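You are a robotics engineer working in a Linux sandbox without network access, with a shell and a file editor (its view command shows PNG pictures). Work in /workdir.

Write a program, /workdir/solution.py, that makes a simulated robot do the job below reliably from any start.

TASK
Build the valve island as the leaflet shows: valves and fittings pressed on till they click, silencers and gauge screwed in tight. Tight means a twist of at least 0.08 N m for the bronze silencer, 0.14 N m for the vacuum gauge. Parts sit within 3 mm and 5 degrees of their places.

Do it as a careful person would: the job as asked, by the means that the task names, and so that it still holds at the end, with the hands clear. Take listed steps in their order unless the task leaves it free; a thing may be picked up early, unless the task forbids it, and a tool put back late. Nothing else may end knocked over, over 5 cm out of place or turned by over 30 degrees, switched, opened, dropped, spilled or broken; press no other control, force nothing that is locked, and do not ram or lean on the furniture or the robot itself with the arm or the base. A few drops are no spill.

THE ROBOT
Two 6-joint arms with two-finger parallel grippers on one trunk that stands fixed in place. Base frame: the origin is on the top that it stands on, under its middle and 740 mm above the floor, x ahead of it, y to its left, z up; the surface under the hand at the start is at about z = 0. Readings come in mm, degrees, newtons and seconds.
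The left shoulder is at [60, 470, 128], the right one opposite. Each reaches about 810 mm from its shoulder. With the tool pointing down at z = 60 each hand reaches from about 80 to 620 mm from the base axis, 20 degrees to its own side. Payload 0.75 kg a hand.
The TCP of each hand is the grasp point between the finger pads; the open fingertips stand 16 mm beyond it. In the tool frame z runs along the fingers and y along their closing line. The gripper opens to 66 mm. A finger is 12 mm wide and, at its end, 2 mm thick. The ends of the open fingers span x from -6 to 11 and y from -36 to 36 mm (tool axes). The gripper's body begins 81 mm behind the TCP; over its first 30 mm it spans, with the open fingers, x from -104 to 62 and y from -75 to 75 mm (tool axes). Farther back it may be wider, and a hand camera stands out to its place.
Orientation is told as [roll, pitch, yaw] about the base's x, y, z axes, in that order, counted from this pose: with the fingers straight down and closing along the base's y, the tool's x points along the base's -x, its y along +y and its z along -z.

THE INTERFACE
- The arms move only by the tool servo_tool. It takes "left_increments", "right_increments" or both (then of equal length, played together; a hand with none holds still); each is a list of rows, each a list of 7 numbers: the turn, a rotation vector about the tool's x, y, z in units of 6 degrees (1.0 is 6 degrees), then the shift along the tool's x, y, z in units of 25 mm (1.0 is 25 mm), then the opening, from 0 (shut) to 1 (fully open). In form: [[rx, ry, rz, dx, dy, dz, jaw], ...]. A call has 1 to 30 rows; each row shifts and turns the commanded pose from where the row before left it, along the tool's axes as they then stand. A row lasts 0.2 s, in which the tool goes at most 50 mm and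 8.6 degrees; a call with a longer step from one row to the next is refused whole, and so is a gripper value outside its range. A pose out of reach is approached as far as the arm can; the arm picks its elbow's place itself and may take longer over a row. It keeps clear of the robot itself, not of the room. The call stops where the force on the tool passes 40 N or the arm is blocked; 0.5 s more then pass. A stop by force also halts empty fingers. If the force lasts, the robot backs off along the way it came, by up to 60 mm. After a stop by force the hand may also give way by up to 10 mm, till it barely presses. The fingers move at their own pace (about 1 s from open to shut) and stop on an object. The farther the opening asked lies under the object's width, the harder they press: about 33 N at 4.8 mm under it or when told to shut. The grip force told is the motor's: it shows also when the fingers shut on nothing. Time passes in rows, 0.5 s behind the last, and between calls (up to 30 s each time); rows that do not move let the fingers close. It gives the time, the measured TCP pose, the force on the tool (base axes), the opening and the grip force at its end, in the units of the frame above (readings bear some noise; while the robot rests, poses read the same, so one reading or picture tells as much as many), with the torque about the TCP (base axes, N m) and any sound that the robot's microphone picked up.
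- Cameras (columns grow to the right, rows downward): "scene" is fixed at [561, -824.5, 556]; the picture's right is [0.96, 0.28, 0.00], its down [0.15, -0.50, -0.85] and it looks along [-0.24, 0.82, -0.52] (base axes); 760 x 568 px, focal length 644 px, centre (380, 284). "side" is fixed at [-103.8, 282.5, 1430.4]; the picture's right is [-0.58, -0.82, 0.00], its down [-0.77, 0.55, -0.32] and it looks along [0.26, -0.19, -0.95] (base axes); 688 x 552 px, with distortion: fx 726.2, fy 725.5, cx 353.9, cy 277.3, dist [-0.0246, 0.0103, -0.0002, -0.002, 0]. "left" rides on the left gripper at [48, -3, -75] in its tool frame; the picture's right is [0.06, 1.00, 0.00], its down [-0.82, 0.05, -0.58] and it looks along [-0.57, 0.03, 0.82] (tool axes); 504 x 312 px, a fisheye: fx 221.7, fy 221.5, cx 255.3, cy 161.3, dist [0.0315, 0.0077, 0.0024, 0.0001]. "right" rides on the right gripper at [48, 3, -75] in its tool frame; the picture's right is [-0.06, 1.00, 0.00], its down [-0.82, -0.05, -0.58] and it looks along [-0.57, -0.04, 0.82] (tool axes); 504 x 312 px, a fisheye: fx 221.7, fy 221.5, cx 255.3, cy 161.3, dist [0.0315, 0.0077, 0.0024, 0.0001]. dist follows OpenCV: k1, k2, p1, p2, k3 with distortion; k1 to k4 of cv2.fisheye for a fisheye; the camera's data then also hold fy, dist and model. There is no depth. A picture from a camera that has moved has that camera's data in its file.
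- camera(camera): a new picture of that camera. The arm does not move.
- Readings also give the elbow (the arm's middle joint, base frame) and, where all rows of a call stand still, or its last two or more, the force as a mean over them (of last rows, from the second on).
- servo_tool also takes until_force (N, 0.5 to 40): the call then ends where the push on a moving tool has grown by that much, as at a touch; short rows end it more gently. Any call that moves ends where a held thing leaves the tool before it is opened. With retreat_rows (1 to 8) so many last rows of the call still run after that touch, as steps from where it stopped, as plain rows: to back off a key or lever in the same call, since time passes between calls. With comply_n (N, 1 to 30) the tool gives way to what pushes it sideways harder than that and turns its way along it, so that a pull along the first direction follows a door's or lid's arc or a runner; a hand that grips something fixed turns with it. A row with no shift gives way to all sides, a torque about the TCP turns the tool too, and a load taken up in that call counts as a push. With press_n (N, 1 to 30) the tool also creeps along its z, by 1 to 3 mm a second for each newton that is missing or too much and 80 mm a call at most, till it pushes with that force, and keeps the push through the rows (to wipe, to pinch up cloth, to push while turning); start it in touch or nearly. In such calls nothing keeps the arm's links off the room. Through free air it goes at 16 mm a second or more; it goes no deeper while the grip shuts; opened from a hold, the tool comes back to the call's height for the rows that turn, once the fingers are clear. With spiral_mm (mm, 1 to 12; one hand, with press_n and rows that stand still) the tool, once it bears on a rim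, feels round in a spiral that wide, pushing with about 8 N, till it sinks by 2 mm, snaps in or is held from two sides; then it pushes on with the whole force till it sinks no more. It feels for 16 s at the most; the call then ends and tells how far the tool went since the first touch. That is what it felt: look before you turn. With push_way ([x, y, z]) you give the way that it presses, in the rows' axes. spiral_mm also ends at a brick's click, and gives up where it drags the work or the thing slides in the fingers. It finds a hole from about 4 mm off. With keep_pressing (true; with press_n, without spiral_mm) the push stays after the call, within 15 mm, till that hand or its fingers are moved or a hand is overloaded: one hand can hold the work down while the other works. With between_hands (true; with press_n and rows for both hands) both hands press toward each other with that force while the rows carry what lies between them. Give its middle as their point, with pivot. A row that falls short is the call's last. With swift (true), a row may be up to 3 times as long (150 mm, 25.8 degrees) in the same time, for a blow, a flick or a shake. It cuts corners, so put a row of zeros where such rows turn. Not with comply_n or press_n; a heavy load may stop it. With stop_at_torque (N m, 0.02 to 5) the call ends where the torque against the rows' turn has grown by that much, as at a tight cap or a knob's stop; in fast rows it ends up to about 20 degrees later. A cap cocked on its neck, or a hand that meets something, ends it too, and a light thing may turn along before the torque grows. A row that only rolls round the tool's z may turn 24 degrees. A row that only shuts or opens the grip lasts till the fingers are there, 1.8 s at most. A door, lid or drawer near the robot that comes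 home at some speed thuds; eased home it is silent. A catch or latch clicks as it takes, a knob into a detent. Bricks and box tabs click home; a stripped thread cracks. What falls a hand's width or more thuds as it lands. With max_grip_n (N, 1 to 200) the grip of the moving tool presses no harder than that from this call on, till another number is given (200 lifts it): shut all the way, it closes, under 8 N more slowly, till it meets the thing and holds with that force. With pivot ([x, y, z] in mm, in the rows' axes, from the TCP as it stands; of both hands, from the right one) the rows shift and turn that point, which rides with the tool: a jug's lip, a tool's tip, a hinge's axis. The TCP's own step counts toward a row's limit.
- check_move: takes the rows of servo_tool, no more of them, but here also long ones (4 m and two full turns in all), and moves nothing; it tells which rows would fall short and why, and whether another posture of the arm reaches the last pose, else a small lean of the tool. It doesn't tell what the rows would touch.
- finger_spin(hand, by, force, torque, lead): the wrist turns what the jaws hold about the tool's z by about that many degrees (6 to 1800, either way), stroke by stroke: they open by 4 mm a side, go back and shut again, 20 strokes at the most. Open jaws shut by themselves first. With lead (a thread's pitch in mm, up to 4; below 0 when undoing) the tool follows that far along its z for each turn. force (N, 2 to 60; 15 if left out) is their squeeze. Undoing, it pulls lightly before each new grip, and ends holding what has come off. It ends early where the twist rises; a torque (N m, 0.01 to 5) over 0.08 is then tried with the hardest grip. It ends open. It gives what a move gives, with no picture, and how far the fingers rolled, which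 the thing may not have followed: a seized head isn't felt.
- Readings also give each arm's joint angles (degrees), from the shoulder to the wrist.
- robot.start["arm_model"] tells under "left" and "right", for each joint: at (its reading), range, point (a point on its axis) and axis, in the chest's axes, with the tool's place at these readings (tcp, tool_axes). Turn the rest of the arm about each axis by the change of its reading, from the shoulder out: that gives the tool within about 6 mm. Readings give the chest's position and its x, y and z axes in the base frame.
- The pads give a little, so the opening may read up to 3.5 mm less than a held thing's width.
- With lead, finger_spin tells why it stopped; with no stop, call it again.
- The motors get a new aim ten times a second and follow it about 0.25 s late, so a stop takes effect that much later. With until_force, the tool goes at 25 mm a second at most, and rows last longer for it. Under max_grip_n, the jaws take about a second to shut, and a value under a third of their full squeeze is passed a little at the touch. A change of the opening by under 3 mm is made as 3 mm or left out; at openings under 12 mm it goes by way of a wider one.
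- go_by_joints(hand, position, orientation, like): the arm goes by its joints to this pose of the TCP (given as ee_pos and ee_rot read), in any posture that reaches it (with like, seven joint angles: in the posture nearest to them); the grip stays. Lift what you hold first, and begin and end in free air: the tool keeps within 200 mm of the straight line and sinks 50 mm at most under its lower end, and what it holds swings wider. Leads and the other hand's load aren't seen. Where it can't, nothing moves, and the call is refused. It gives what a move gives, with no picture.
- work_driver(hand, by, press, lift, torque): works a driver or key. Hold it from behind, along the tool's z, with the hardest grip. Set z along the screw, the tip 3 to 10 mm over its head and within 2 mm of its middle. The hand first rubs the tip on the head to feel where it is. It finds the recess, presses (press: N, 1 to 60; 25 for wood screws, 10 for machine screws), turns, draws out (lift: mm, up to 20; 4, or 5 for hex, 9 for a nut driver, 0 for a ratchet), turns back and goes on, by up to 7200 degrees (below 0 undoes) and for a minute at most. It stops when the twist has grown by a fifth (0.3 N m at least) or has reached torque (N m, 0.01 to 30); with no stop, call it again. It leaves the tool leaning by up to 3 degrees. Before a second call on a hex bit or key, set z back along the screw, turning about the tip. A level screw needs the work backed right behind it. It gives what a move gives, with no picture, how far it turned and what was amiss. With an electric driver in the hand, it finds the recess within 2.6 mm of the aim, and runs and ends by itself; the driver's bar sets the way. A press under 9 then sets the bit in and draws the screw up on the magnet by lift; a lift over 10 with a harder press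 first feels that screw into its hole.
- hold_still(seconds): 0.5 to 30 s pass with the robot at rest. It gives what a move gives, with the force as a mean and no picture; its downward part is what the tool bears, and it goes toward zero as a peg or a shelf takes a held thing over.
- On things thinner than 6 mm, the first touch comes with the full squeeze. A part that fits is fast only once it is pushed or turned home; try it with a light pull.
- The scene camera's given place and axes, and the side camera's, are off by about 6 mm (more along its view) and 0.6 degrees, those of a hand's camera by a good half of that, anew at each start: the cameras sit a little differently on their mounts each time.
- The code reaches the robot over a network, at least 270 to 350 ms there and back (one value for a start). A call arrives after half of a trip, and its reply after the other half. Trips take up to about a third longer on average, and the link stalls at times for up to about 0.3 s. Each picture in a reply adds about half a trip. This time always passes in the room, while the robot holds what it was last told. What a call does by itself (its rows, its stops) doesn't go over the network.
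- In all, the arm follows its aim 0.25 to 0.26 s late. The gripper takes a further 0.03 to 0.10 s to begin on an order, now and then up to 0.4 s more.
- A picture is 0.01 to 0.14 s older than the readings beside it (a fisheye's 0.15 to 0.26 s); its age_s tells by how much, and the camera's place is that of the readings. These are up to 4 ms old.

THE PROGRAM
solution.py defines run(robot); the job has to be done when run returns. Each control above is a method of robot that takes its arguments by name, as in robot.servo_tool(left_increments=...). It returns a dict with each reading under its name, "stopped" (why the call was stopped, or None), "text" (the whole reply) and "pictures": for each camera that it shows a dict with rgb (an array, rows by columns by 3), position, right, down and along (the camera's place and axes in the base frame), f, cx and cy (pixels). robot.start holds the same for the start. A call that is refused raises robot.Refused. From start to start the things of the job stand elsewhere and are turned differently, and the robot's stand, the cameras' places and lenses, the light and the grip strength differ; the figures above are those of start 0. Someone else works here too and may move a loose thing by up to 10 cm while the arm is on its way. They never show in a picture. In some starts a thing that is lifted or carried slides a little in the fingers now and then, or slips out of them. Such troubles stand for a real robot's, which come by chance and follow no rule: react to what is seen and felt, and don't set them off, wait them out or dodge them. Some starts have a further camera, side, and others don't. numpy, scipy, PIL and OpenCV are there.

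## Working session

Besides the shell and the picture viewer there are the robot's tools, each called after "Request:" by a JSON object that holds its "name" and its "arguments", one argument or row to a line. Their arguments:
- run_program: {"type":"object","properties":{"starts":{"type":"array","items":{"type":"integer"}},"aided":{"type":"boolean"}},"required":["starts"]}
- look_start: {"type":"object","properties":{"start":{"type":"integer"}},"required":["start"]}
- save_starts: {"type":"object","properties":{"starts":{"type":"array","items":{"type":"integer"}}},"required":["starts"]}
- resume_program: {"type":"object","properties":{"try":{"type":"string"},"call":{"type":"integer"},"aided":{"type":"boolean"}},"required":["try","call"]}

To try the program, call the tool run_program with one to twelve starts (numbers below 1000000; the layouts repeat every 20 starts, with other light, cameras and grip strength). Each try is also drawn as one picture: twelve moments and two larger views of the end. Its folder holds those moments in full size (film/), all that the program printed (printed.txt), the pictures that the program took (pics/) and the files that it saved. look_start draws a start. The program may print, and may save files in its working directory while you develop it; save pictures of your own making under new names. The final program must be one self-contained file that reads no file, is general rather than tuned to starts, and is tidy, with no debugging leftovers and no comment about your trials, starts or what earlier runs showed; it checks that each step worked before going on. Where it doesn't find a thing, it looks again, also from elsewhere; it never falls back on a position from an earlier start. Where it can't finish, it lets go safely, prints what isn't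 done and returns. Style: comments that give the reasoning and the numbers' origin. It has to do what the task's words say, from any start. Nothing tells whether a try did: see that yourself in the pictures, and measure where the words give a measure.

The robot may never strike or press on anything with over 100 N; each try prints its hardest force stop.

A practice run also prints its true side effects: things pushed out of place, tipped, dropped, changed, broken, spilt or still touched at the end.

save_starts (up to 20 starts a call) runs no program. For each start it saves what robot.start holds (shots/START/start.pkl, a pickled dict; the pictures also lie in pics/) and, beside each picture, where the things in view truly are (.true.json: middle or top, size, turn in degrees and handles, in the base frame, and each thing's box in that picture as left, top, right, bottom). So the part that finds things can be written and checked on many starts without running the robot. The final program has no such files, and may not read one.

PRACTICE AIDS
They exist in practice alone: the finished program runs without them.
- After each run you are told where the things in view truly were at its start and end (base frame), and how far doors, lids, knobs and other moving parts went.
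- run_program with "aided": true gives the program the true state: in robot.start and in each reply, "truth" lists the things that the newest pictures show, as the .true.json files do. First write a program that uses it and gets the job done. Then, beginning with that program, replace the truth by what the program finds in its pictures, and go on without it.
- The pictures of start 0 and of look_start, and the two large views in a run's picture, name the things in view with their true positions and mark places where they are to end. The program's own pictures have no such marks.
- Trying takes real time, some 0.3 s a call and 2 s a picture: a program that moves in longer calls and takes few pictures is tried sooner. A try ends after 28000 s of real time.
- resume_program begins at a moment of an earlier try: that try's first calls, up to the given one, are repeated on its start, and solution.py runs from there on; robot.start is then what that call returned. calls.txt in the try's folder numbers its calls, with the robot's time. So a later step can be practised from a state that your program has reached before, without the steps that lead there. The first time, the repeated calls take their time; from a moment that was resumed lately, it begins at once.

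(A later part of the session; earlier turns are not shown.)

```bash
cd /workdir && wc -l src/*.py solution.py && cmp solution.py tmp/solution_026.py && echo same && cat src/k_main.py
```

```text
   108 src/a_head.py
   304 src/b_arm.py
   194 src/c_model.py
   280 src/d_view.py
   219 src/e_room.py
   168 src/f_find.py
   107 src/g_kind.py
   122 src/h_plan.py
   373 src/i_look.py
   180 src/j_job.py
   325 src/k_main.py
  2341 solution.py
  4721 total
same


# ---------------------------------------------------------------- the job

THREAD = 1080       # degrees from where a thread catches to where its part is tight


class Job(Hands):
    def build(self):
        for attempts_left in (2, 1, 0):
            try:
                self.survey()
                break
            except SETBACKS as trouble:
                print("Trouble: %s." % trouble)
                if not attempts_left:
                    raise
        self.focus = self.block[:3, 3]      # where the work is going on
        self.note_state()  #DBG
        self.assemble()

    def assemble(self):
        """Fills the seats in the leaflet's order. Each round does the next thing that the seat's state calls for."""
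        for kind in KINDS:
            for number in range(len(kind.seats)):
                troubles = 0
                while not self.is_done(kind, number):
                    try:
                        part = self.on_seat(kind, number)
                        if self.move:
                            raise Trouble("a %s is still in the hand" % self.move.part.kind.name)
                        if part is None:
                            self.bring(kind, number)
                        elif not part.checked:
                            self.inspect(part)
                        elif kind.twist:
                            self.screw(part)
                        else:
                            self.press_from_above(part)
                    except SETBACKS as trouble:
                        isinstance(trouble, Trouble) or print("Error", __import__("traceback").format_exc())  #DBG
                        print("Trouble: %s." % trouble)
                        troubles += 1
                        if troubles > 10:
                            raise
                        self.recover()
                    self.note_state()  #DBG

    def on_seat(self, kind, number):
        return next((part for part in self.parts if part.kind is kind and part.seat == number), None)

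    def is_done(self, kind, number):
        part = self.on_seat(kind, number)
        return part is not None and part.fast and part.checked

    def choose(self, kind, number):
        """The next move toward filling a seat, with the part that is easiest to bring there."""
        def plan(part):
            seat = self.block @ kind.seats[number]
            return plan_move(self.arms, part, seat, self.room(without=part), self.spots(part))

        if any(map(self.missing, KINDS[:KINDS.index(kind) + 1])):
            self.review(self.block[:3, 3], 1000)
        loose = [part for part in self.parts if part.kind is kind and part.seat is None]
        moves = {part: plan(part) for part in loose}
        while moves:
            part = min(loose, key=lambda part: moves[part].cost if moves[part] else 1000 + len(part.views))
            if part.views:
                break
            self.focus = part.middle
            self.examine(part)
            moves[part] = plan(part)
            if moves[part]:
                break
        if not moves or not moves[part]:
            raise Trouble("no %s can be gripped" % kind.name)
        return moves[part]

    def bring(self, kind, number):
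        """Makes one move: a part goes to the seat, or to a place on the bench from where it can be gripped better."""
        for part in self.parts:
            # One that was lost from sight or from the fingers may be there already, and must not be pulled off.
            if (part.kind is kind and part.seat is None and (part.clicked or part.pressed < 2)
                    and kind.apart(part.pose, self.block @ kind.seats[number]) < 4):
                part.seat, part.checked = number, False
                return
        move = self.choose(kind, number)
        part, arm = move.part, move.arm
        a, b = part.pose @ inverse(move.held), move.goal @ inverse(move.held)  #DBG
        print("MOVE", kind.name, number, arm.side, "seat" if move.to_seat else "bench", "cost %.1f" % move.cost, move.width, move.gap, "leans", np.degrees(np.arccos(np.clip([-a[2, 2], -b[2, 2]], -1, 1))).round(), "t", arm.reply["clock"])  #DBG
        self.focus = part.middle
        self.pick(move)
        self.focus = move.goal[:3, 3]
        if not move.to_seat or not move.aim([self.block @ kind.seats[number]], self.room(without=part)):
            self.set_down(move, [] if move.to_seat else [move.goal])
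            return
        part.clicked = self.insert(move)
        self.let_go(move)
        # A valve can click while it is askew by some degrees, and stay so. It still has to be pressed level.
        part.fast = kind is SEALS or kind is FITTINGS and part.clicked
        part.seat, part.pressed, part.turned = number, 0, 0
        part.pose = self.block @ kind.seats[number] @ shift(z=0 if part.fast or part.clicked else 3)
        self.glance(part, arm)

    def measure_on_seat(self, part, views):
        """A part's pose in the frame of its seat, as the same pictures show both, and the merit of that fit."""
        kind, blockers = part.kind, self.blockers(part.middle, part)
        seat = self.local_block(views, part.middle) @ kind.seats[part.seat]
        off = inverse(self.block @ kind.seats[part.seat]) @ part.pose
        if kind is VALVES:
            # On its pegs a valve can only rise, and rock by up to 9 degrees about the line through them.
            guesses = [raised(seat, off[2, 3]) @ rot_y(lean) for lean in range(-6, 7, 3)]
            fits = [refine(kind, guess, views, (0.4, 0.7, 2, 2, 6, 2), np.eye(4), blockers) for guess in guesses]
        else:
            fits = [refine(kind, seat @ off, views, (1, 1, 3, 3, 3, 12), shift(*kind.middle), blockers)]
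        if len(views) > 1 and max(merit for _, merit in fits) < 0.7:
            fits.append(self.measure(part, views, seat @ off))
        pose, merit = max(fits, key=lambda fit: fit[1])
        off = min(inverse(seat) @ pose @ kind.twins, key=lambda off: np.linalg.norm(to_vector(off)[3:]))
        print("    on seat", kind.name, len(views), round(merit, 2), to_vector(off))  #DBG
        return off, merit

    def glance(self, part, arm):
        """Checks a part on its seat in one picture from where the hand is. Any doubt is left to inspect()."""
        kind, part.checked = part.kind, False
        off, merit = self.measure_on_seat(part, [arm.look()])
        height = off[2, 3]
        if merit > 0.7 and kind.apart(off, shift(z=height)) < 3 and height < (2 if part.fast else kind.travel - 2.7):
            part.pose, part.checked = self.block @ kind.seats[part.seat] @ off, True

    def inspect(self, part):
        """Checks a part on its seat in pictures from two sides.

        It has to sit within 3 mm and 5 degrees. Its pegs or its port see to that once it is right down and level.
        A valve's tilt is measured to a degree; it is pressed again from 2.5 degrees on, or more if that is no help.
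        """
        kind, self.focus = part.kind, part.middle
        off, merit = self.measure_on_seat(part, self.look_closely(part.middle, 2))
        if merit > 0.45:
            part.pose = self.block @ kind.seats[part.seat] @ off
        height, tilt = off[2, 3], angle_between(off[:3, 2], UP) * (kind is VALVES)
        wedged = part.pressed > 1 and not part.clicked and (height > 2.5 or tilt > 4.5)
        # Rocked to the full, a valve has its top 9 mm aside.
        aside = kind.apart(off, shift(z=height)) > (11 if kind is VALVES else 7)
        if merit < 0.45 or height > kind.travel - 1 or aside or wedged:
            part.seat, part.fast = None, False
            raise Trouble("a %s is not on its seat" % kind.name)
        part.checked = True
        if part.fast and (height > 2.5 or tilt > min(2 + part.pressed / 2, 5)):
            part.fast = False
            raise Trouble("a %s is not right down" % kind.name)

    def press_from_above(self, part):
        """Presses a part home with the shut fingertips. Far from its shoulder, an arm has to lean the tool for that."""
        kind, room = part.kind, self.room(without=part)
        seat = self.block @ kind.seats[part.seat]
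        height = part.pose[2, 3] - seat[2, 3]
        # Leaning fingertips touch with their lower corner, 5 mm from their middle.
        leaning = np.array([rot_y(lean) @ FINGERS_DOWN @ shift(*-FINGERTIP) @ shift(x=5 * np.sign(lean))
                            for lean in range(-30, 31, 10)])
        tools = (shift(*apply(raised(seat, height), kind.crown)) @ AZIMUTHS[:, None] @ leaning).reshape(-1, 4, 4)
        # Of like ways, that is taken to which an arm has the shortest way.
        costs = np.array([rate(arm, tools, 0, room)[0] + angle_between(tools[:, :3, 2], -UP) / 10
                          + np.nan_to_num(np.abs(arm.joints_for(tools) - arm.q).max(1)) / 120 for arm in self.arms])
        if not np.isfinite(costs.min()):
            raise Trouble("a %s can't be reached from above" % kind.name)
        arm, tool = self.arms[costs.min(1).argmin()], tools[costs.min(0).argmin()]
        print("PRESS", kind.name, part.seat, arm.side, "cost %.1f lean %.0f" % (costs.min(), angle_between(tool[:3, 2], -UP)), "t", arm.reply["clock"])  #DBG
        room, self.focus = self.room(), part.middle
        self.take_turn(arm, room)
        arm.set_gap(arm.gap, max_grip_n=200)
        room.travel(arm, arm.joints_for(raised(tool, hover_height(room, tool, 0)[0])), 0)
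        # A valve that is askew is met where its top is seen, and then pushed toward where that belongs.
        touch = shift(*(apply(part.pose, kind.crown) - apply(seat, kind.crown))[:2] * (kind is VALVES)) @ tool
        arm.funnel(raised(touch, 4), -UP)
        arm.heard.clear()
        part.checked = False
        arm.descend(raised(touch, -2 - height * (kind is SEALS)))
        if kind is not SEALS:
            self.push(arm, tool, (24 if part.clicked else 30) + 5 * bool(part.pressed))
        arm.relax()
        self.withdraw(arm)
        part.clicked, part.pressed = part.clicked or "snap" in arm.heard, part.pressed + 1
        # Push fits go home under 30 N at the most. One that has borne 35 N without a click is fast if it is right down.
        part.fast, part.pose = kind is SEALS or part.clicked or part.pressed > 1, seat

    def screw(self, part):
        """Screws a part in, stroke by stroke, with the tool straight down on its axis."""
        kind, room = part.kind, self.room(without=part)
        width, rolls = kind.widths[0], np.arange(-160, 161, 10)
        # The fingertips reach 12 mm below the part's top.
        place = shift(*(self.block @ kind.seats[part.seat])[:2, 3], apply(part.pose, kind.crown)[2] - 12)
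        options = []
        for arm in self.arms:
            tool = place @ rot_z(heading(place[:3, 3] - shoulder_of(arm.side))) @ FINGERS_DOWN @ shift(z=-FINGERTIP[2])
            tools = np.array([tool @ rot_z(roll) for roll in rolls])
            free = room.allows(arm, arm.joints_for(tools)) & room.clear(tools, width + 8, Room.GRADES[2])
            options += [(rolls[last] - rolls[first], -distance(place[:3, 3], shoulder_of(arm.side)), arm, tools[first])
                        for first in range(len(rolls)) for last in range(first, len(rolls))
                        if free[first:last + 1].all()]
        span, _, arm, tool = max(options, key=lambda option: option[:2], default=[0] * 4)
        if span < 60:
            raise Trouble("there is no room to turn a %s" % kind.name)
        room, self.focus, part.checked = self.room(), part.middle, False
        self.take_turn(arm, room)
        room.travel(arm, arm.joints_for(raised(tool, hover_height(room, tool, width + 8)[0] + 10)), width + 10)
        tool[:2, 3] = (self.local_block([arm.look()], place[:3, 3]) @ kind.seats[part.seat])[:2, 3]
        arm.funnel(raised(tool, 15), -UP, np.zeros(3))
        arm.nudge(tool[:3, 3] - arm.tool[:3, 3])
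        print("SCREW", kind.name, arm.side, span, arm.tool[:3, 3] - tool[:3, 3], "t", arm.reply["clock"])  #DBG
        try:
            part.fast = self.run_down(arm, part, tool, span)
        finally:
            arm.relax()
            arm.set_gap(width + 10)
            self.withdraw(arm)
        if not part.fast:
            raise Trouble("a %s does not get tight" % kind.name)
        part.pose = self.block @ kind.seats[part.seat]
        self.glance(part, arm)

    def run_down(self, arm, part, tool, span):
        """Turns a part by strokes of up to span degrees from a tool pose. Tells whether it has got tight.

        The threads have three turns of 1 mm. Fingers that slip on a tight part can drag the block about, so the
        long strokes end 40 degrees short of that, and the rest is felt for by small steps.
        """
        kind, wrist, idle, first = part.kind, arm.command[5], [], part.turned
        width = kind.widths[0]

        def shut(squeeze):
            arm.set_gap(0, rows=3, max_grip_n=squeeze)
            if abs(arm.gap - width + 1) > 3.5:
                raise Trouble("the fingers missed a %s" % kind.name)

        def turn_back():
            arm.relax()
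            arm.set_gap(width + 10)
            idle.append(-arm.roll((wrist - arm.command[5]) * SIGN[arm.side]))       # the wrist's own friction
            miss = raised(tool, (min(first, THREAD) - min(part.turned, THREAD)) / 360)[:3, 3] - arm.tool[:3, 3]
            print("    back %.2f" % idle[-1], -miss)  #DBG
            if np.linalg.norm(miss * [1, 1, 0.5]) > 1.5:
                arm.nudge(0.8 * miss)
                arm.relax()

        while part.turned < first + THREAD + 360:
            stroke = min(span, THREAD - 40 - part.turned)
            if stroke > 0:
                shut(kind.clutch)       # a light grip slips before the thread can come to harm
                twist = arm.roll(stroke)
                print("    stroke", stroke, arm.gap, round(twist, 2), arm.tool[:3, 3] - tool[:3, 3], arm.force, *arm.heard)  #DBG
                part.turned += stroke
                if stroke > span - 100:
                    turn_back()
                if part.turned < THREAD - 40 and twist - np.mean(idle or [0]) < 0.11:
                    continue
            shut(200)
            left = span - abs(arm.command[5] - wrist) if part.turned >= THREAD - 40 else 24
            if self.tighten(arm, part, np.mean(idle or [0]), left):
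                return True
            turn_back()
        return False

    def tighten(self, arm, part, idle, degrees):
        """Turns on by small steps, for so many degrees at most, till the twist is safely over what counts as tight.

        A thread runs at 0.03 N m, and a twist reads true to 0.02. Even the hardest grip slips at 0.2 to 0.3 N m on a
        silencer and at 0.7 on the gauge, which their threads bear.
        """
        twists = [0] * 6
        for _ in range(int(degrees / 8)):
            twists.append(arm.roll(8) - idle)
            part.turned += 8
            print("      tighten %d %.2f" % (part.turned, twists[-1]), *arm.heard)  #DBG
            # Where a weak grip slips early, the mean of many readings needs less of a margin.
            if max(twists[-1] / 3, min(twists[-2:]) / 2, np.mean(twists[-6:]) / 1.5) > part.kind.twist:
                return True
        return False

    def empty_hands(self):
        """Ends any push, and lays down a part that is still held."""
        move = self.move
        for arm in self.arms:
            arm.relax()
        if not move:
            return
        move.arm.set_gap(0, rows=2)
        if move.arm.gap < 1.5:
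            self.move, self.focus = None, apply(move.arm.tool, FINGERTIP)
            self.parts.remove(move.part)
            return
        if not self.holds(move):
            move.held = shift(z=15) @ move.held     # it has slid out, and the fingers have caught a thinner end of it
        self.withdraw(move.arm, move.load, self.room(without=move.part))
        self.set_down(move)

    def recover(self):
        """Gets the hands free and empty, and looks at the place where the trouble was."""
        try:
            self.empty_hands()
            self.review(self.focus, 150)
        except SETBACKS as trouble:
            isinstance(trouble, Trouble) or print("Error", __import__("traceback").format_exc())  #DBG
            print("Trouble: %s." % trouble)

    def finish(self):
        """Takes both hands clear, and prints what is not done."""
        for step in (self.empty_hands, *(lambda arm=arm: self.park(arm, self.room()) for arm in self.arms)):
            try:
                step()
            except SETBACKS as trouble:
                print("Trouble: %s." % trouble)
        undone = ["%s %d" % (kind.name, number + 1) for kind in KINDS for number in range(len(kind.seats))
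                  if not self.is_done(kind, number)]
        print("Not done: %s." % ", ".join(undone) if undone else "The valve island is built.")


def run(robot):
    job = Job(robot)
    try:
        job.build()
    except SETBACKS as trouble:
        isinstance(trouble, Trouble) or print("Error", __import__("traceback").format_exc())  #DBG
        print("Giving up: %s." % trouble)
    job.finish()
```

```bash
cd /workdir && cat src/i_look.py
```

```text
# ---------------------------------------------------------------- looking round

class Part:
    def __init__(self, kind, pose):
        self.kind, self.pose = kind, pose
        self.views = []         # close pictures of it as it lies now
        self.seat = None        # the number of the seat that it is on
        self.fast = False       # whether it is pressed home or screwed tight
        self.clicked = False    # whether its click has been heard
        self.pressed = 0        # how often it has been pressed from above
        self.turned = 0         # by how many degrees it has been screwed in
        self.checked = False    # whether it has been seen in its place since

    @property
    def middle(self):
        return apply(self.pose, self.kind.middle)

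    def overlaps(self, kind, pose):
        """Whether another part at pose would take up some of this one's space, more than by merely touching it."""
        return self.kind.shape.inside(apply(inverse(self.pose) @ pose, kind.skin), 1.5).any(0).mean() > 0.3


def bodies_of(solids, pose):
    return [apply(pose, solid.corners) for solid in solids if not solid.flat]


def grid(xs, ys, step, z=0.0):
    return np.stack(np.meshgrid(np.arange(xs[0], xs[1] + 1, step), np.arange(ys[0], ys[1] + 1, step), z, indexing="ij"),
                    -1).reshape(-1, 3)


def level(pose):
    """The nearest pose that stands flat on the bench."""
    return shift(*pose[:2, 3]) @ rot_z(heading(pose[:3, 0]))


def distance(points, point):
    """As seen from above."""
    return np.linalg.norm((np.asarray(points) - point)[..., :2], axis=-1)


# The post between the arms, and their feet.
ROBOT = [slabs((0, -200, 100, -70, 70), (900, -200, 100, -70, 70))] + [
    rod(radius, 0, top, "black", 60, y, 12).corners for y in (-470, 470) for radius, top in ((112, 25), (82, 170))]


def walls(ahead, left):
    """The bench stands in a corner. No wall can be nearer than the left arm's foot."""
    left = max(left, 580)
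    return [slabs((0, ahead, 840, -1000, 1000), (900, ahead, 840, -1000, 1000)),
            slabs((0, -200, 840, left, 1000), (900, -200, 840, left, 1000))]


class Lookout:
    """Keeps track of what stands where, and takes the cameras round to find out."""

    def __init__(self, robot):
        self.arms = [Arm(robot, "left"), Arm(robot, "right")]
        self.parts, self.furniture, self.sightings = [], {}, {}
        self.block, self.leaflet, self.walls = None, [], []
        self.unseen = 130.0     # how high things may stand where they have not been seen: a height, or a map of heights

    def room(self, without=None, parts=None):
        bodies = ROBOT + self.walls + self.leaflet + ([] if self.block is None else bodies_of(BLOCK.solids, self.block))
        for name, pose in self.furniture.items():
            bodies += bodies_of(FURNITURE[name][0].solids + FURNITURE[name][1], pose)
        for part in self.parts if parts is None else parts:
            bodies += [] if part is without else bodies_of(part.kind.shape.solids, part.pose)
        return Room(self.unseen, bodies)

    def blockers(self, point, without=None):
        """The shapes, with their poses, that may hide something near a point."""
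        return ([(part.kind.shape, part.pose) for part in self.parts
                 if part is not without and distance(part.middle, point) < 130]
                + [(FURNITURE[name][0], pose) for name, pose in self.furniture.items()
                   if distance(pose[:3, 3], point) < 260])

    def park(self, arm, room):
        """Takes an arm ahead of its own shoulder, where it is out of the other one's way."""
        q = arm.joints_for(shift(280, -SIGN[arm.side] * 440, 230) @ FINGERS_DOWN)
        if np.abs(arm.q - q).max() > 10:
            room.travel(arm, q, FULL_GAP)

    def take_turn(self, arm, room):
        self.park(self.arms[arm is self.arms[0]], room)

    def look_at(self, targets, count, distances=(105, 140), arm=None, taken=(), gaps=(FULL_GAP,)):
        """New pictures, so that with those taken each of the targets is seen from count sides."""
        room, targets = self.room(), np.reshape(targets, (-1, 3))
        # Of two arms that are about as near, the one that is at work already looks.
        for arm in [arm] if arm else sorted(self.arms, key=lambda arm: distance(targets.mean(0), shoulder_of(arm.side))
                                            + 0.3 * distance(targets.mean(0), arm.tool[:3, 3])):
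            views = []
            for number, q in enumerate(room.viewpoints(arm, targets, count, distances, taken)):
                self.take_turn(arm, room)
                room.travel(arm, q, gaps[number % len(gaps)])
                views.append(arm.look())
            if views:
                break
        return views

    def look_closely(self, point, count):
        """Pictures of a point from count sides. Where the arms can't get near enough, they look from farther off."""
        views = self.look_at(point, count)
        return views if len(views) > 1 else views + self.look_at(point, count, (150, 220), taken=views)

    # ---- the first look round

    def survey(self):
        """Calibrates the arms and finds all that is on the bench."""
        views = self.find_block()
        self.leaflet = [self.find_leaflet(views)]
        self.unseen = 130.0
        views += self.look_over_bench(views)
        for arm in self.arms:
            arm.grey = tray_grey([view for view in views if view.arm is arm])
        for name in FURNITURE:
            guess = shift(360, self.block[1, 3] + FURNITURE[name][2]) @ rot_z(-90)
            self.find_furniture(name, views, guess, (60, 60, 14))
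        self.walls, self.unseen = self.find_walls(views), 0.0
        self.spot_parts(views, self.bench(4))
        self.sightings = {}

    def bench(self, step):
        """Places all over the bench, as far as the arms reach."""
        return grid((140, 700), self.block[1, 3] + np.array([-540, 540]), step)

    def look_over_bench(self, taken=()):
        views, places = [], self.bench(40) + [10, 0, 15]
        places = places[(places[:, 0] < 680) & (Room(0, ROBOT + self.leaflet).height(places) < 1)]
        for arm in self.arms[::-1]:
            own_side = places[SIGN[arm.side] * (self.block[1, 3] - places[:, 1]) > 0]
            views += self.look_at(own_side, 3, (190, 250), arm, taken)
        return views

    def sight_block(self, views, spans):
        """Looks for the block in each picture that has not shown it yet, and calibrates the arms on all sightings."""
        guess = shift(390, 0) @ rot_z(-90) if self.block is None else self.block
        for view in views:
            view.update()
            # A camera that is not calibrated yet sees the bench as sloping, by up to 6 degrees.
            for slope in () if view in self.sightings else (np.eye(4), rot_x(4), rot_x(-4), rot_y(4), rot_y(-4)):
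                pose, share, covariance = sweep([view], BLOCK, guess @ slope, spans, (15, 15, 15, 6, 6, 6))
                if share > 0.64:
                    self.sightings[view] = inverse(view.camera) @ pose, covariance
                    self.block = pose if self.block is None else self.block
                    break
        while self.sightings:
            self.block, misses = calibrate(self.arms, self.sightings, self.block)
            print("  calibrated", to_vector(self.block)[[0, 1, 5]], len(misses), misses.mean().round(2), misses.max().round(2))  #DBG
            if misses.max() < 3:
                break
            del self.sightings[list(self.sightings)[misses.argmax()]]

    def find_block(self):
        """Finds the block and calibrates both arms on it, first from far and then from near. Returns the pictures."""
        anywhere = (150, 250, 30)
        self.sight_block([arm.look() for arm in self.arms], anywhere)
        for arm in self.arms:
            arm.resync()
        for arm in self.arms:
            if self.block is None:
                self.sight_block(self.look_at(grid((330, 430), (-150, 150), 100), 2, (300, 350), arm), anywhere)
        if self.block is None:
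            raise Trouble("the manifold block is not to be seen")
        # Beside the block lie only parts, 62 mm high at the most. Behind it, the leaflet leans somewhere. Till they are
        # seen, the walls are taken to be some 50 mm nearer than the bench's size lets expect.
        x, y = self.block[:2, 3]
        self.unseen = np.where((np.abs(Room.places() - [x, y, 0]) < [150, 330, 1]).all(-1), 65, self.unseen)
        self.leaflet = [slabs((0, x + 85, 840, y - 260, y + 260), (270, x + 240, 840, y - 260, y + 260))]
        self.walls = walls(690, y + 610)
        ends = apply(self.block, [[-130, 0, BLOCK_TOP], [0, 0, BLOCK_TOP], [130, 0, BLOCK_TOP]])
        for arm in self.arms:
            views = []
            for targets, count, distances in ((ends, 2, (240, 300)), (ends[1], 9, (140, 220)), (ends, 8, (160, 260))):
                if sum(view.arm is arm for view in self.sightings) < 9:
                    # Where the fingers show at two openings tells where the camera sits.
                    views += self.look_at(targets, count, distances, arm, gaps=(FULL_GAP, 40))
                    arm.finger_mount = find_mount(views)
                    self.sight_block(views, (40, 40, 8) if count == 2 else (20, 20, 4))
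            if sum(view.arm is arm for view in self.sightings) < 6:
                raise Trouble("the %s arm can't be calibrated" % arm.side)
        for view in self.sightings:
            view.update()
        return list(self.sightings)

    def find_leaflet(self, views):
        """The leaflet and its stand as one body. If it is not made out, the body takes in all where it may be."""
        guess = shift(*self.block[:3, 3] + [150, 0, 0]) @ LEAFLET_LEAN
        for _ in range(2):
            best = sorted(views, key=lambda view: -len(view.outline(LEAFLET, guess)[0]))[:8]
            pose, share, _ = sweep(best, LEAFLET, guess, (70, 80, 12), (8, 8, 8, 2, 2, 4))
            print("  leaflet", round(share, 2), pose[:3, 3])  #DBG
            if share > 0.65:
                board = apply(pose, slabs((2, -214, 214, -4, 305)))
                return np.vstack([board, board * [1, 1, 0], board[board[:, 2] > 100] * [1, 1, 0] + [60, 0, 0]])
            views = views + self.look_at(apply(guess, [[-200, 30, 30], [200, 30, 30]]), 2, (250, 330))
        return self.leaflet[0]

    def find_furniture(self, name, views, guess, spans):
        """Finds a tray or the tote within spans of a guess. If the pictures don't show it, more are taken."""
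        shape = FURNITURE[name][0]
        for attempt in range(3):
            pose, share, _ = sweep(best_views(views, shape, guess), shape, guess, spans, (8, 8, 1, 0.3, 0.3, 3))
            print("  furniture", name, round(share, 2), to_vector(pose)[[0, 1, 2, 5]])  #DBG
            if share > 0.48 - 0.05 * attempt:
                self.furniture[name] = level(pose)
                return
            views = views + self.look_at(apply(guess, grid((-80, 80), (-100, 100), 80)), 3, (220, 300))
            spans = 120, 120, 30
        raise Trouble("the %s is not to be seen" % name)

    def find_walls(self, views):
        """The walls, 20 mm inside of where the bench's wood is seen to reach."""
        y, extents = self.block[1, 3], []
        ahead, left = grid((690, 900), (y - 500, y + 500), 10), grid((530, 690), (y + 610, y + 900), 10)
        for axis, places in enumerate((ahead, left)):
            wood = np.sort(places[colour_votes(["wood"], 3, places, views, self.leaflet) > 0.5, axis])
            extents.append(max([places[0, axis], *wood[:-4] - 20]))
        return walls(*extents)

    # ---- the parts

    def missing(self, kind):
        return len(kind.seats) - sum(part.kind is kind for part in self.parts)

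    def spot_parts(self, views, cells, on_block=False):
        """Seeks the missing parts over some cells of the bench, in pictures already taken."""
        bare = self.room(parts=[])
        # The block, the tote, the hoses and the like have the parts' colours, too.
        known = ROBOT[1:] + self.leaflet + ([] if on_block else bodies_of(BLOCK.solids[:2], self.block))
        for name in ("tote", "hose tray"):
            known += bodies_of(FURNITURE[name][0].solids + FURNITURE[name][1], self.furniture[name])
        for kind in filter(self.missing, KINDS):
            free = cells[self.room().height(cells) < (50 if on_block else 24)]
            points = np.vstack([free + np.outer(bare.floor(free) + height, UP) for height in (6, 12, 22)])
            spotted = [body for part in self.parts for body in bodies_of(part.kind.shape.solids, part.pose)]
            votes = colour_votes(kind.telltale, kind.blur, points, views, known + spotted)
            fits = []
            for _ in range(self.missing(kind) + 6):
                if sum(merit > 0.72 for merit, _ in fits) >= self.missing(kind) or votes.max(initial=0) < 0.1:
                    break
                seed = points[votes.argmax()]
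                votes[distance(points, seed) < 2.2 * kind.blur + 4] = 0
                near = bare.showing(views, seed, 4)
                if len(near) > 1:
                    pose, merit = search(kind, seed, near, bare.floor(seed))
                    if not any(other.overlaps(kind, pose) and best > merit - 0.1 for best, other in fits):
                        fits.append((merit, Part(kind, pose)))
            for merit, found in sorted(fits, key=lambda fit: -fit[0]):
                taken = any(part.overlaps(kind, found.pose) for part in self.parts)
                if self.missing(kind) and merit > 0.55 and not taken:
                    print("  spotted", kind.name, found.middle, round(merit, 2))  #DBG
                    self.parts.append(found)

    def measure(self, part, views, guess=None):
        """A part's pose in pictures, if it is about where it was or where it is guessed, and the merit of that fit."""
        kind, blockers, guess = part.kind, self.blockers(part.middle, part), part.pose if guess is None else guess
        about, spread = shift(*kind.middle), np.array([4, 4, 4, 10, 10, 10.0])
        fits = [refine(kind, guess, views, (3, 3, 3, 6, 6, 12), about, blockers)]
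        if fits[0][1] < 0.7:
            guesses = jostle(np.tile(guess, (1000, 1, 1)), spread, about)
            fits.append(locate(kind, guesses, views, spread, about, blockers))
        if fits[-1][1] < 0.7:
            heart = (guess @ kind.heart)[:3, 3]
            fits.append(search(kind, heart, views, self.room(parts=[]).floor(heart), blockers))
        pose, merit = fits[0]
        for other, other_merit in fits[1:]:
            taken = any(each.overlaps(kind, other) for each in self.parts if each is not part)
            if other_merit > merit + 0.05 and not taken:
                pose, merit = other, other_merit
        return pose, merit

    def examine(self, part):
        """Measures a loose part in close pictures, and with it what is near."""
        views = self.look_closely(part.middle, 3)
        pose, merit = self.measure(part, views)
        print("    examine", part.kind.name, round(merit, 2), apply(pose, part.kind.middle), round(part.kind.apart(pose, part.pose), 1))  #DBG
        if merit < 0.55:
            raise Trouble("a %s is not where it was" % part.kind.name)
        part.pose, part.views = pose, views
        # The calibration errs by a millimetre or two from place to place, but alike for things that lie together.
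        for name, pose in self.furniture.items():
            about = shift(*apply(inverse(pose), part.middle)[:2])
            if (np.abs(about[:2, 3]) < FURNITURE[name][0].solids[0].outline.max(0) + 45).all():
                pose, share, _ = fit_edges(views, FURNITURE[name][0], pose, (2, 2, 1.5, 0.3, 0.3, 0.5), about=about,
                                           blockers=[(each.kind.shape, each.pose) for each in self.parts
                                                     if distance(each.middle, part.middle) < 130])
                print("      near", name, round(share, 2), to_vector(inverse(self.furniture[name] @ about) @ pose @ about)[:3])  #DBG
                if share > 0.5:
                    self.furniture[name] = level(pose)
        for other in self.parts:
            if other is not part and other.seat is None and distance(other.middle, part.middle) < 80:
                near = self.room(parts=[part]).showing(views, other.middle, 3)
                if len(near) > 1:
                    pose, merit = self.measure(other, near)
                    print("      near", other.kind.name, round(merit, 2), round(other.kind.apart(pose, other.pose), 1))  #DBG
                    if merit > 0.65:
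                        other.pose = pose

    def local_block(self, views, point, hidden_by=()):
        """The block's pose as pictures show it round a point on it. A push may have slid it by some millimetres."""
        about = inverse(self.block) @ shift(*point)
        blockers = [*hidden_by, *((part.kind.shape, part.pose) for part in self.parts if part.seat is not None)]
        spread = 1.2, 1.2, 0.5, 0.2, 0.2, 0.3       # what is left of the calibration's error
        block, share, _ = fit_edges(views, BLOCK, self.block, spread, about=about, blockers=blockers)
        if share < 0.6:
            other, other_share, _ = sweep(views, BLOCK, self.block, (10, 10, 2), (4, 4, 0.5, 0.2, 0.2, 2), blockers)
            print("      block wide", round(share, 2), round(other_share, 2), to_vector(inverse(self.block @ about) @ other @ about))  #DBG
            if other_share > max(share + 0.12, 0.5):
                block, share = other, other_share
        print("    block", round(share, 2), to_vector(inverse(self.block @ about) @ block @ about))  #DBG
        if share < 0.4:
            raise Trouble("the manifold block is not where it was")
        if share > 0.5 and distance((block @ about)[:3, 3], point) > 2.5:
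            self.move_block(block)
        return block

    def move_block(self, pose):
        """Notes a new place of the block; what is on it has gone along."""
        if distance(apply(pose, BLOCK.points), apply(self.block, BLOCK.points)).max() > 2.5:
            for part in self.parts:
                if part.seat is not None:
                    part.pose = level(pose) @ inverse(self.block) @ part.pose
            self.block = level(pose)

    def review(self, centre, radius):
        """Looks anew at all that lies within radius of a place, since something there is not as it was."""
        self.unseen = np.where(distance(Room.places(), centre) < radius + 60, 100, 0)
        try:
            if radius > 400:
                views = self.look_over_bench()
            else:
                places = self.bench(50)
                places = places[distance(places, centre) < radius]
                places = places[Room(0, ROBOT + self.leaflet).height(places) < 1]
                views = self.look_at(np.vstack([places, centre * [1, 1, 0]]) + [0, 0, 15], 3, (180, 240))
            for name, pose in self.furniture.items():
                shape = FURNITURE[name][0]
                if (distance(pose[:3, 3], centre) < radius + 60
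                        and fit_edges(best_views(views, shape, pose), shape, pose, (2, 2, 1, 0.3, 0.3, 1))[1] < 0.45):
                    self.find_furniture(name, views, pose, (110, 110, 30))
            if distance(self.block[:3, 3], centre) < radius + 100:
                self.follow_block(views)
        finally:
            self.unseen = 0.0
        bare = self.room(parts=[])
        for part in [part for part in self.parts if part.seat is None and distance(part.middle, centre) < radius]:
            near = bare.showing(views, part.middle, 4)
            part.views = []
            if len(near) > 1:
                part.pose, merit = self.measure(part, near)
                if merit < 0.55:
                    print("    gone", part.kind.name, part.middle, round(merit, 2))  #DBG
                    self.parts.remove(part)
        cells = self.bench(4)
        for on_block in (False, True):
            self.spot_parts(views, cells[distance(cells, centre) < radius + 40], on_block)

    def follow_block(self, views):
        """Finds the block again, in case it has been moved."""
        def fit(spans, riders=()):
            best = best_views(views, BLOCK, self.block)
            return sweep(best, BLOCK, self.block, spans, (8, 8, 1, 0.3, 0.3, 3), riders)[:2]

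        pose, share = fit((5, 5, 2), [(part.kind.shape, part.pose) for part in self.parts if part.seat is not None])
        if share < 0.45:
            pose, share = max((pose, share), fit((110, 110, 30)), key=lambda found: found[1])
        print("    follow block", round(share, 2), to_vector(inverse(self.block) @ pose))  #DBG
        if share > 0.35:
            self.move_block(pose)
```

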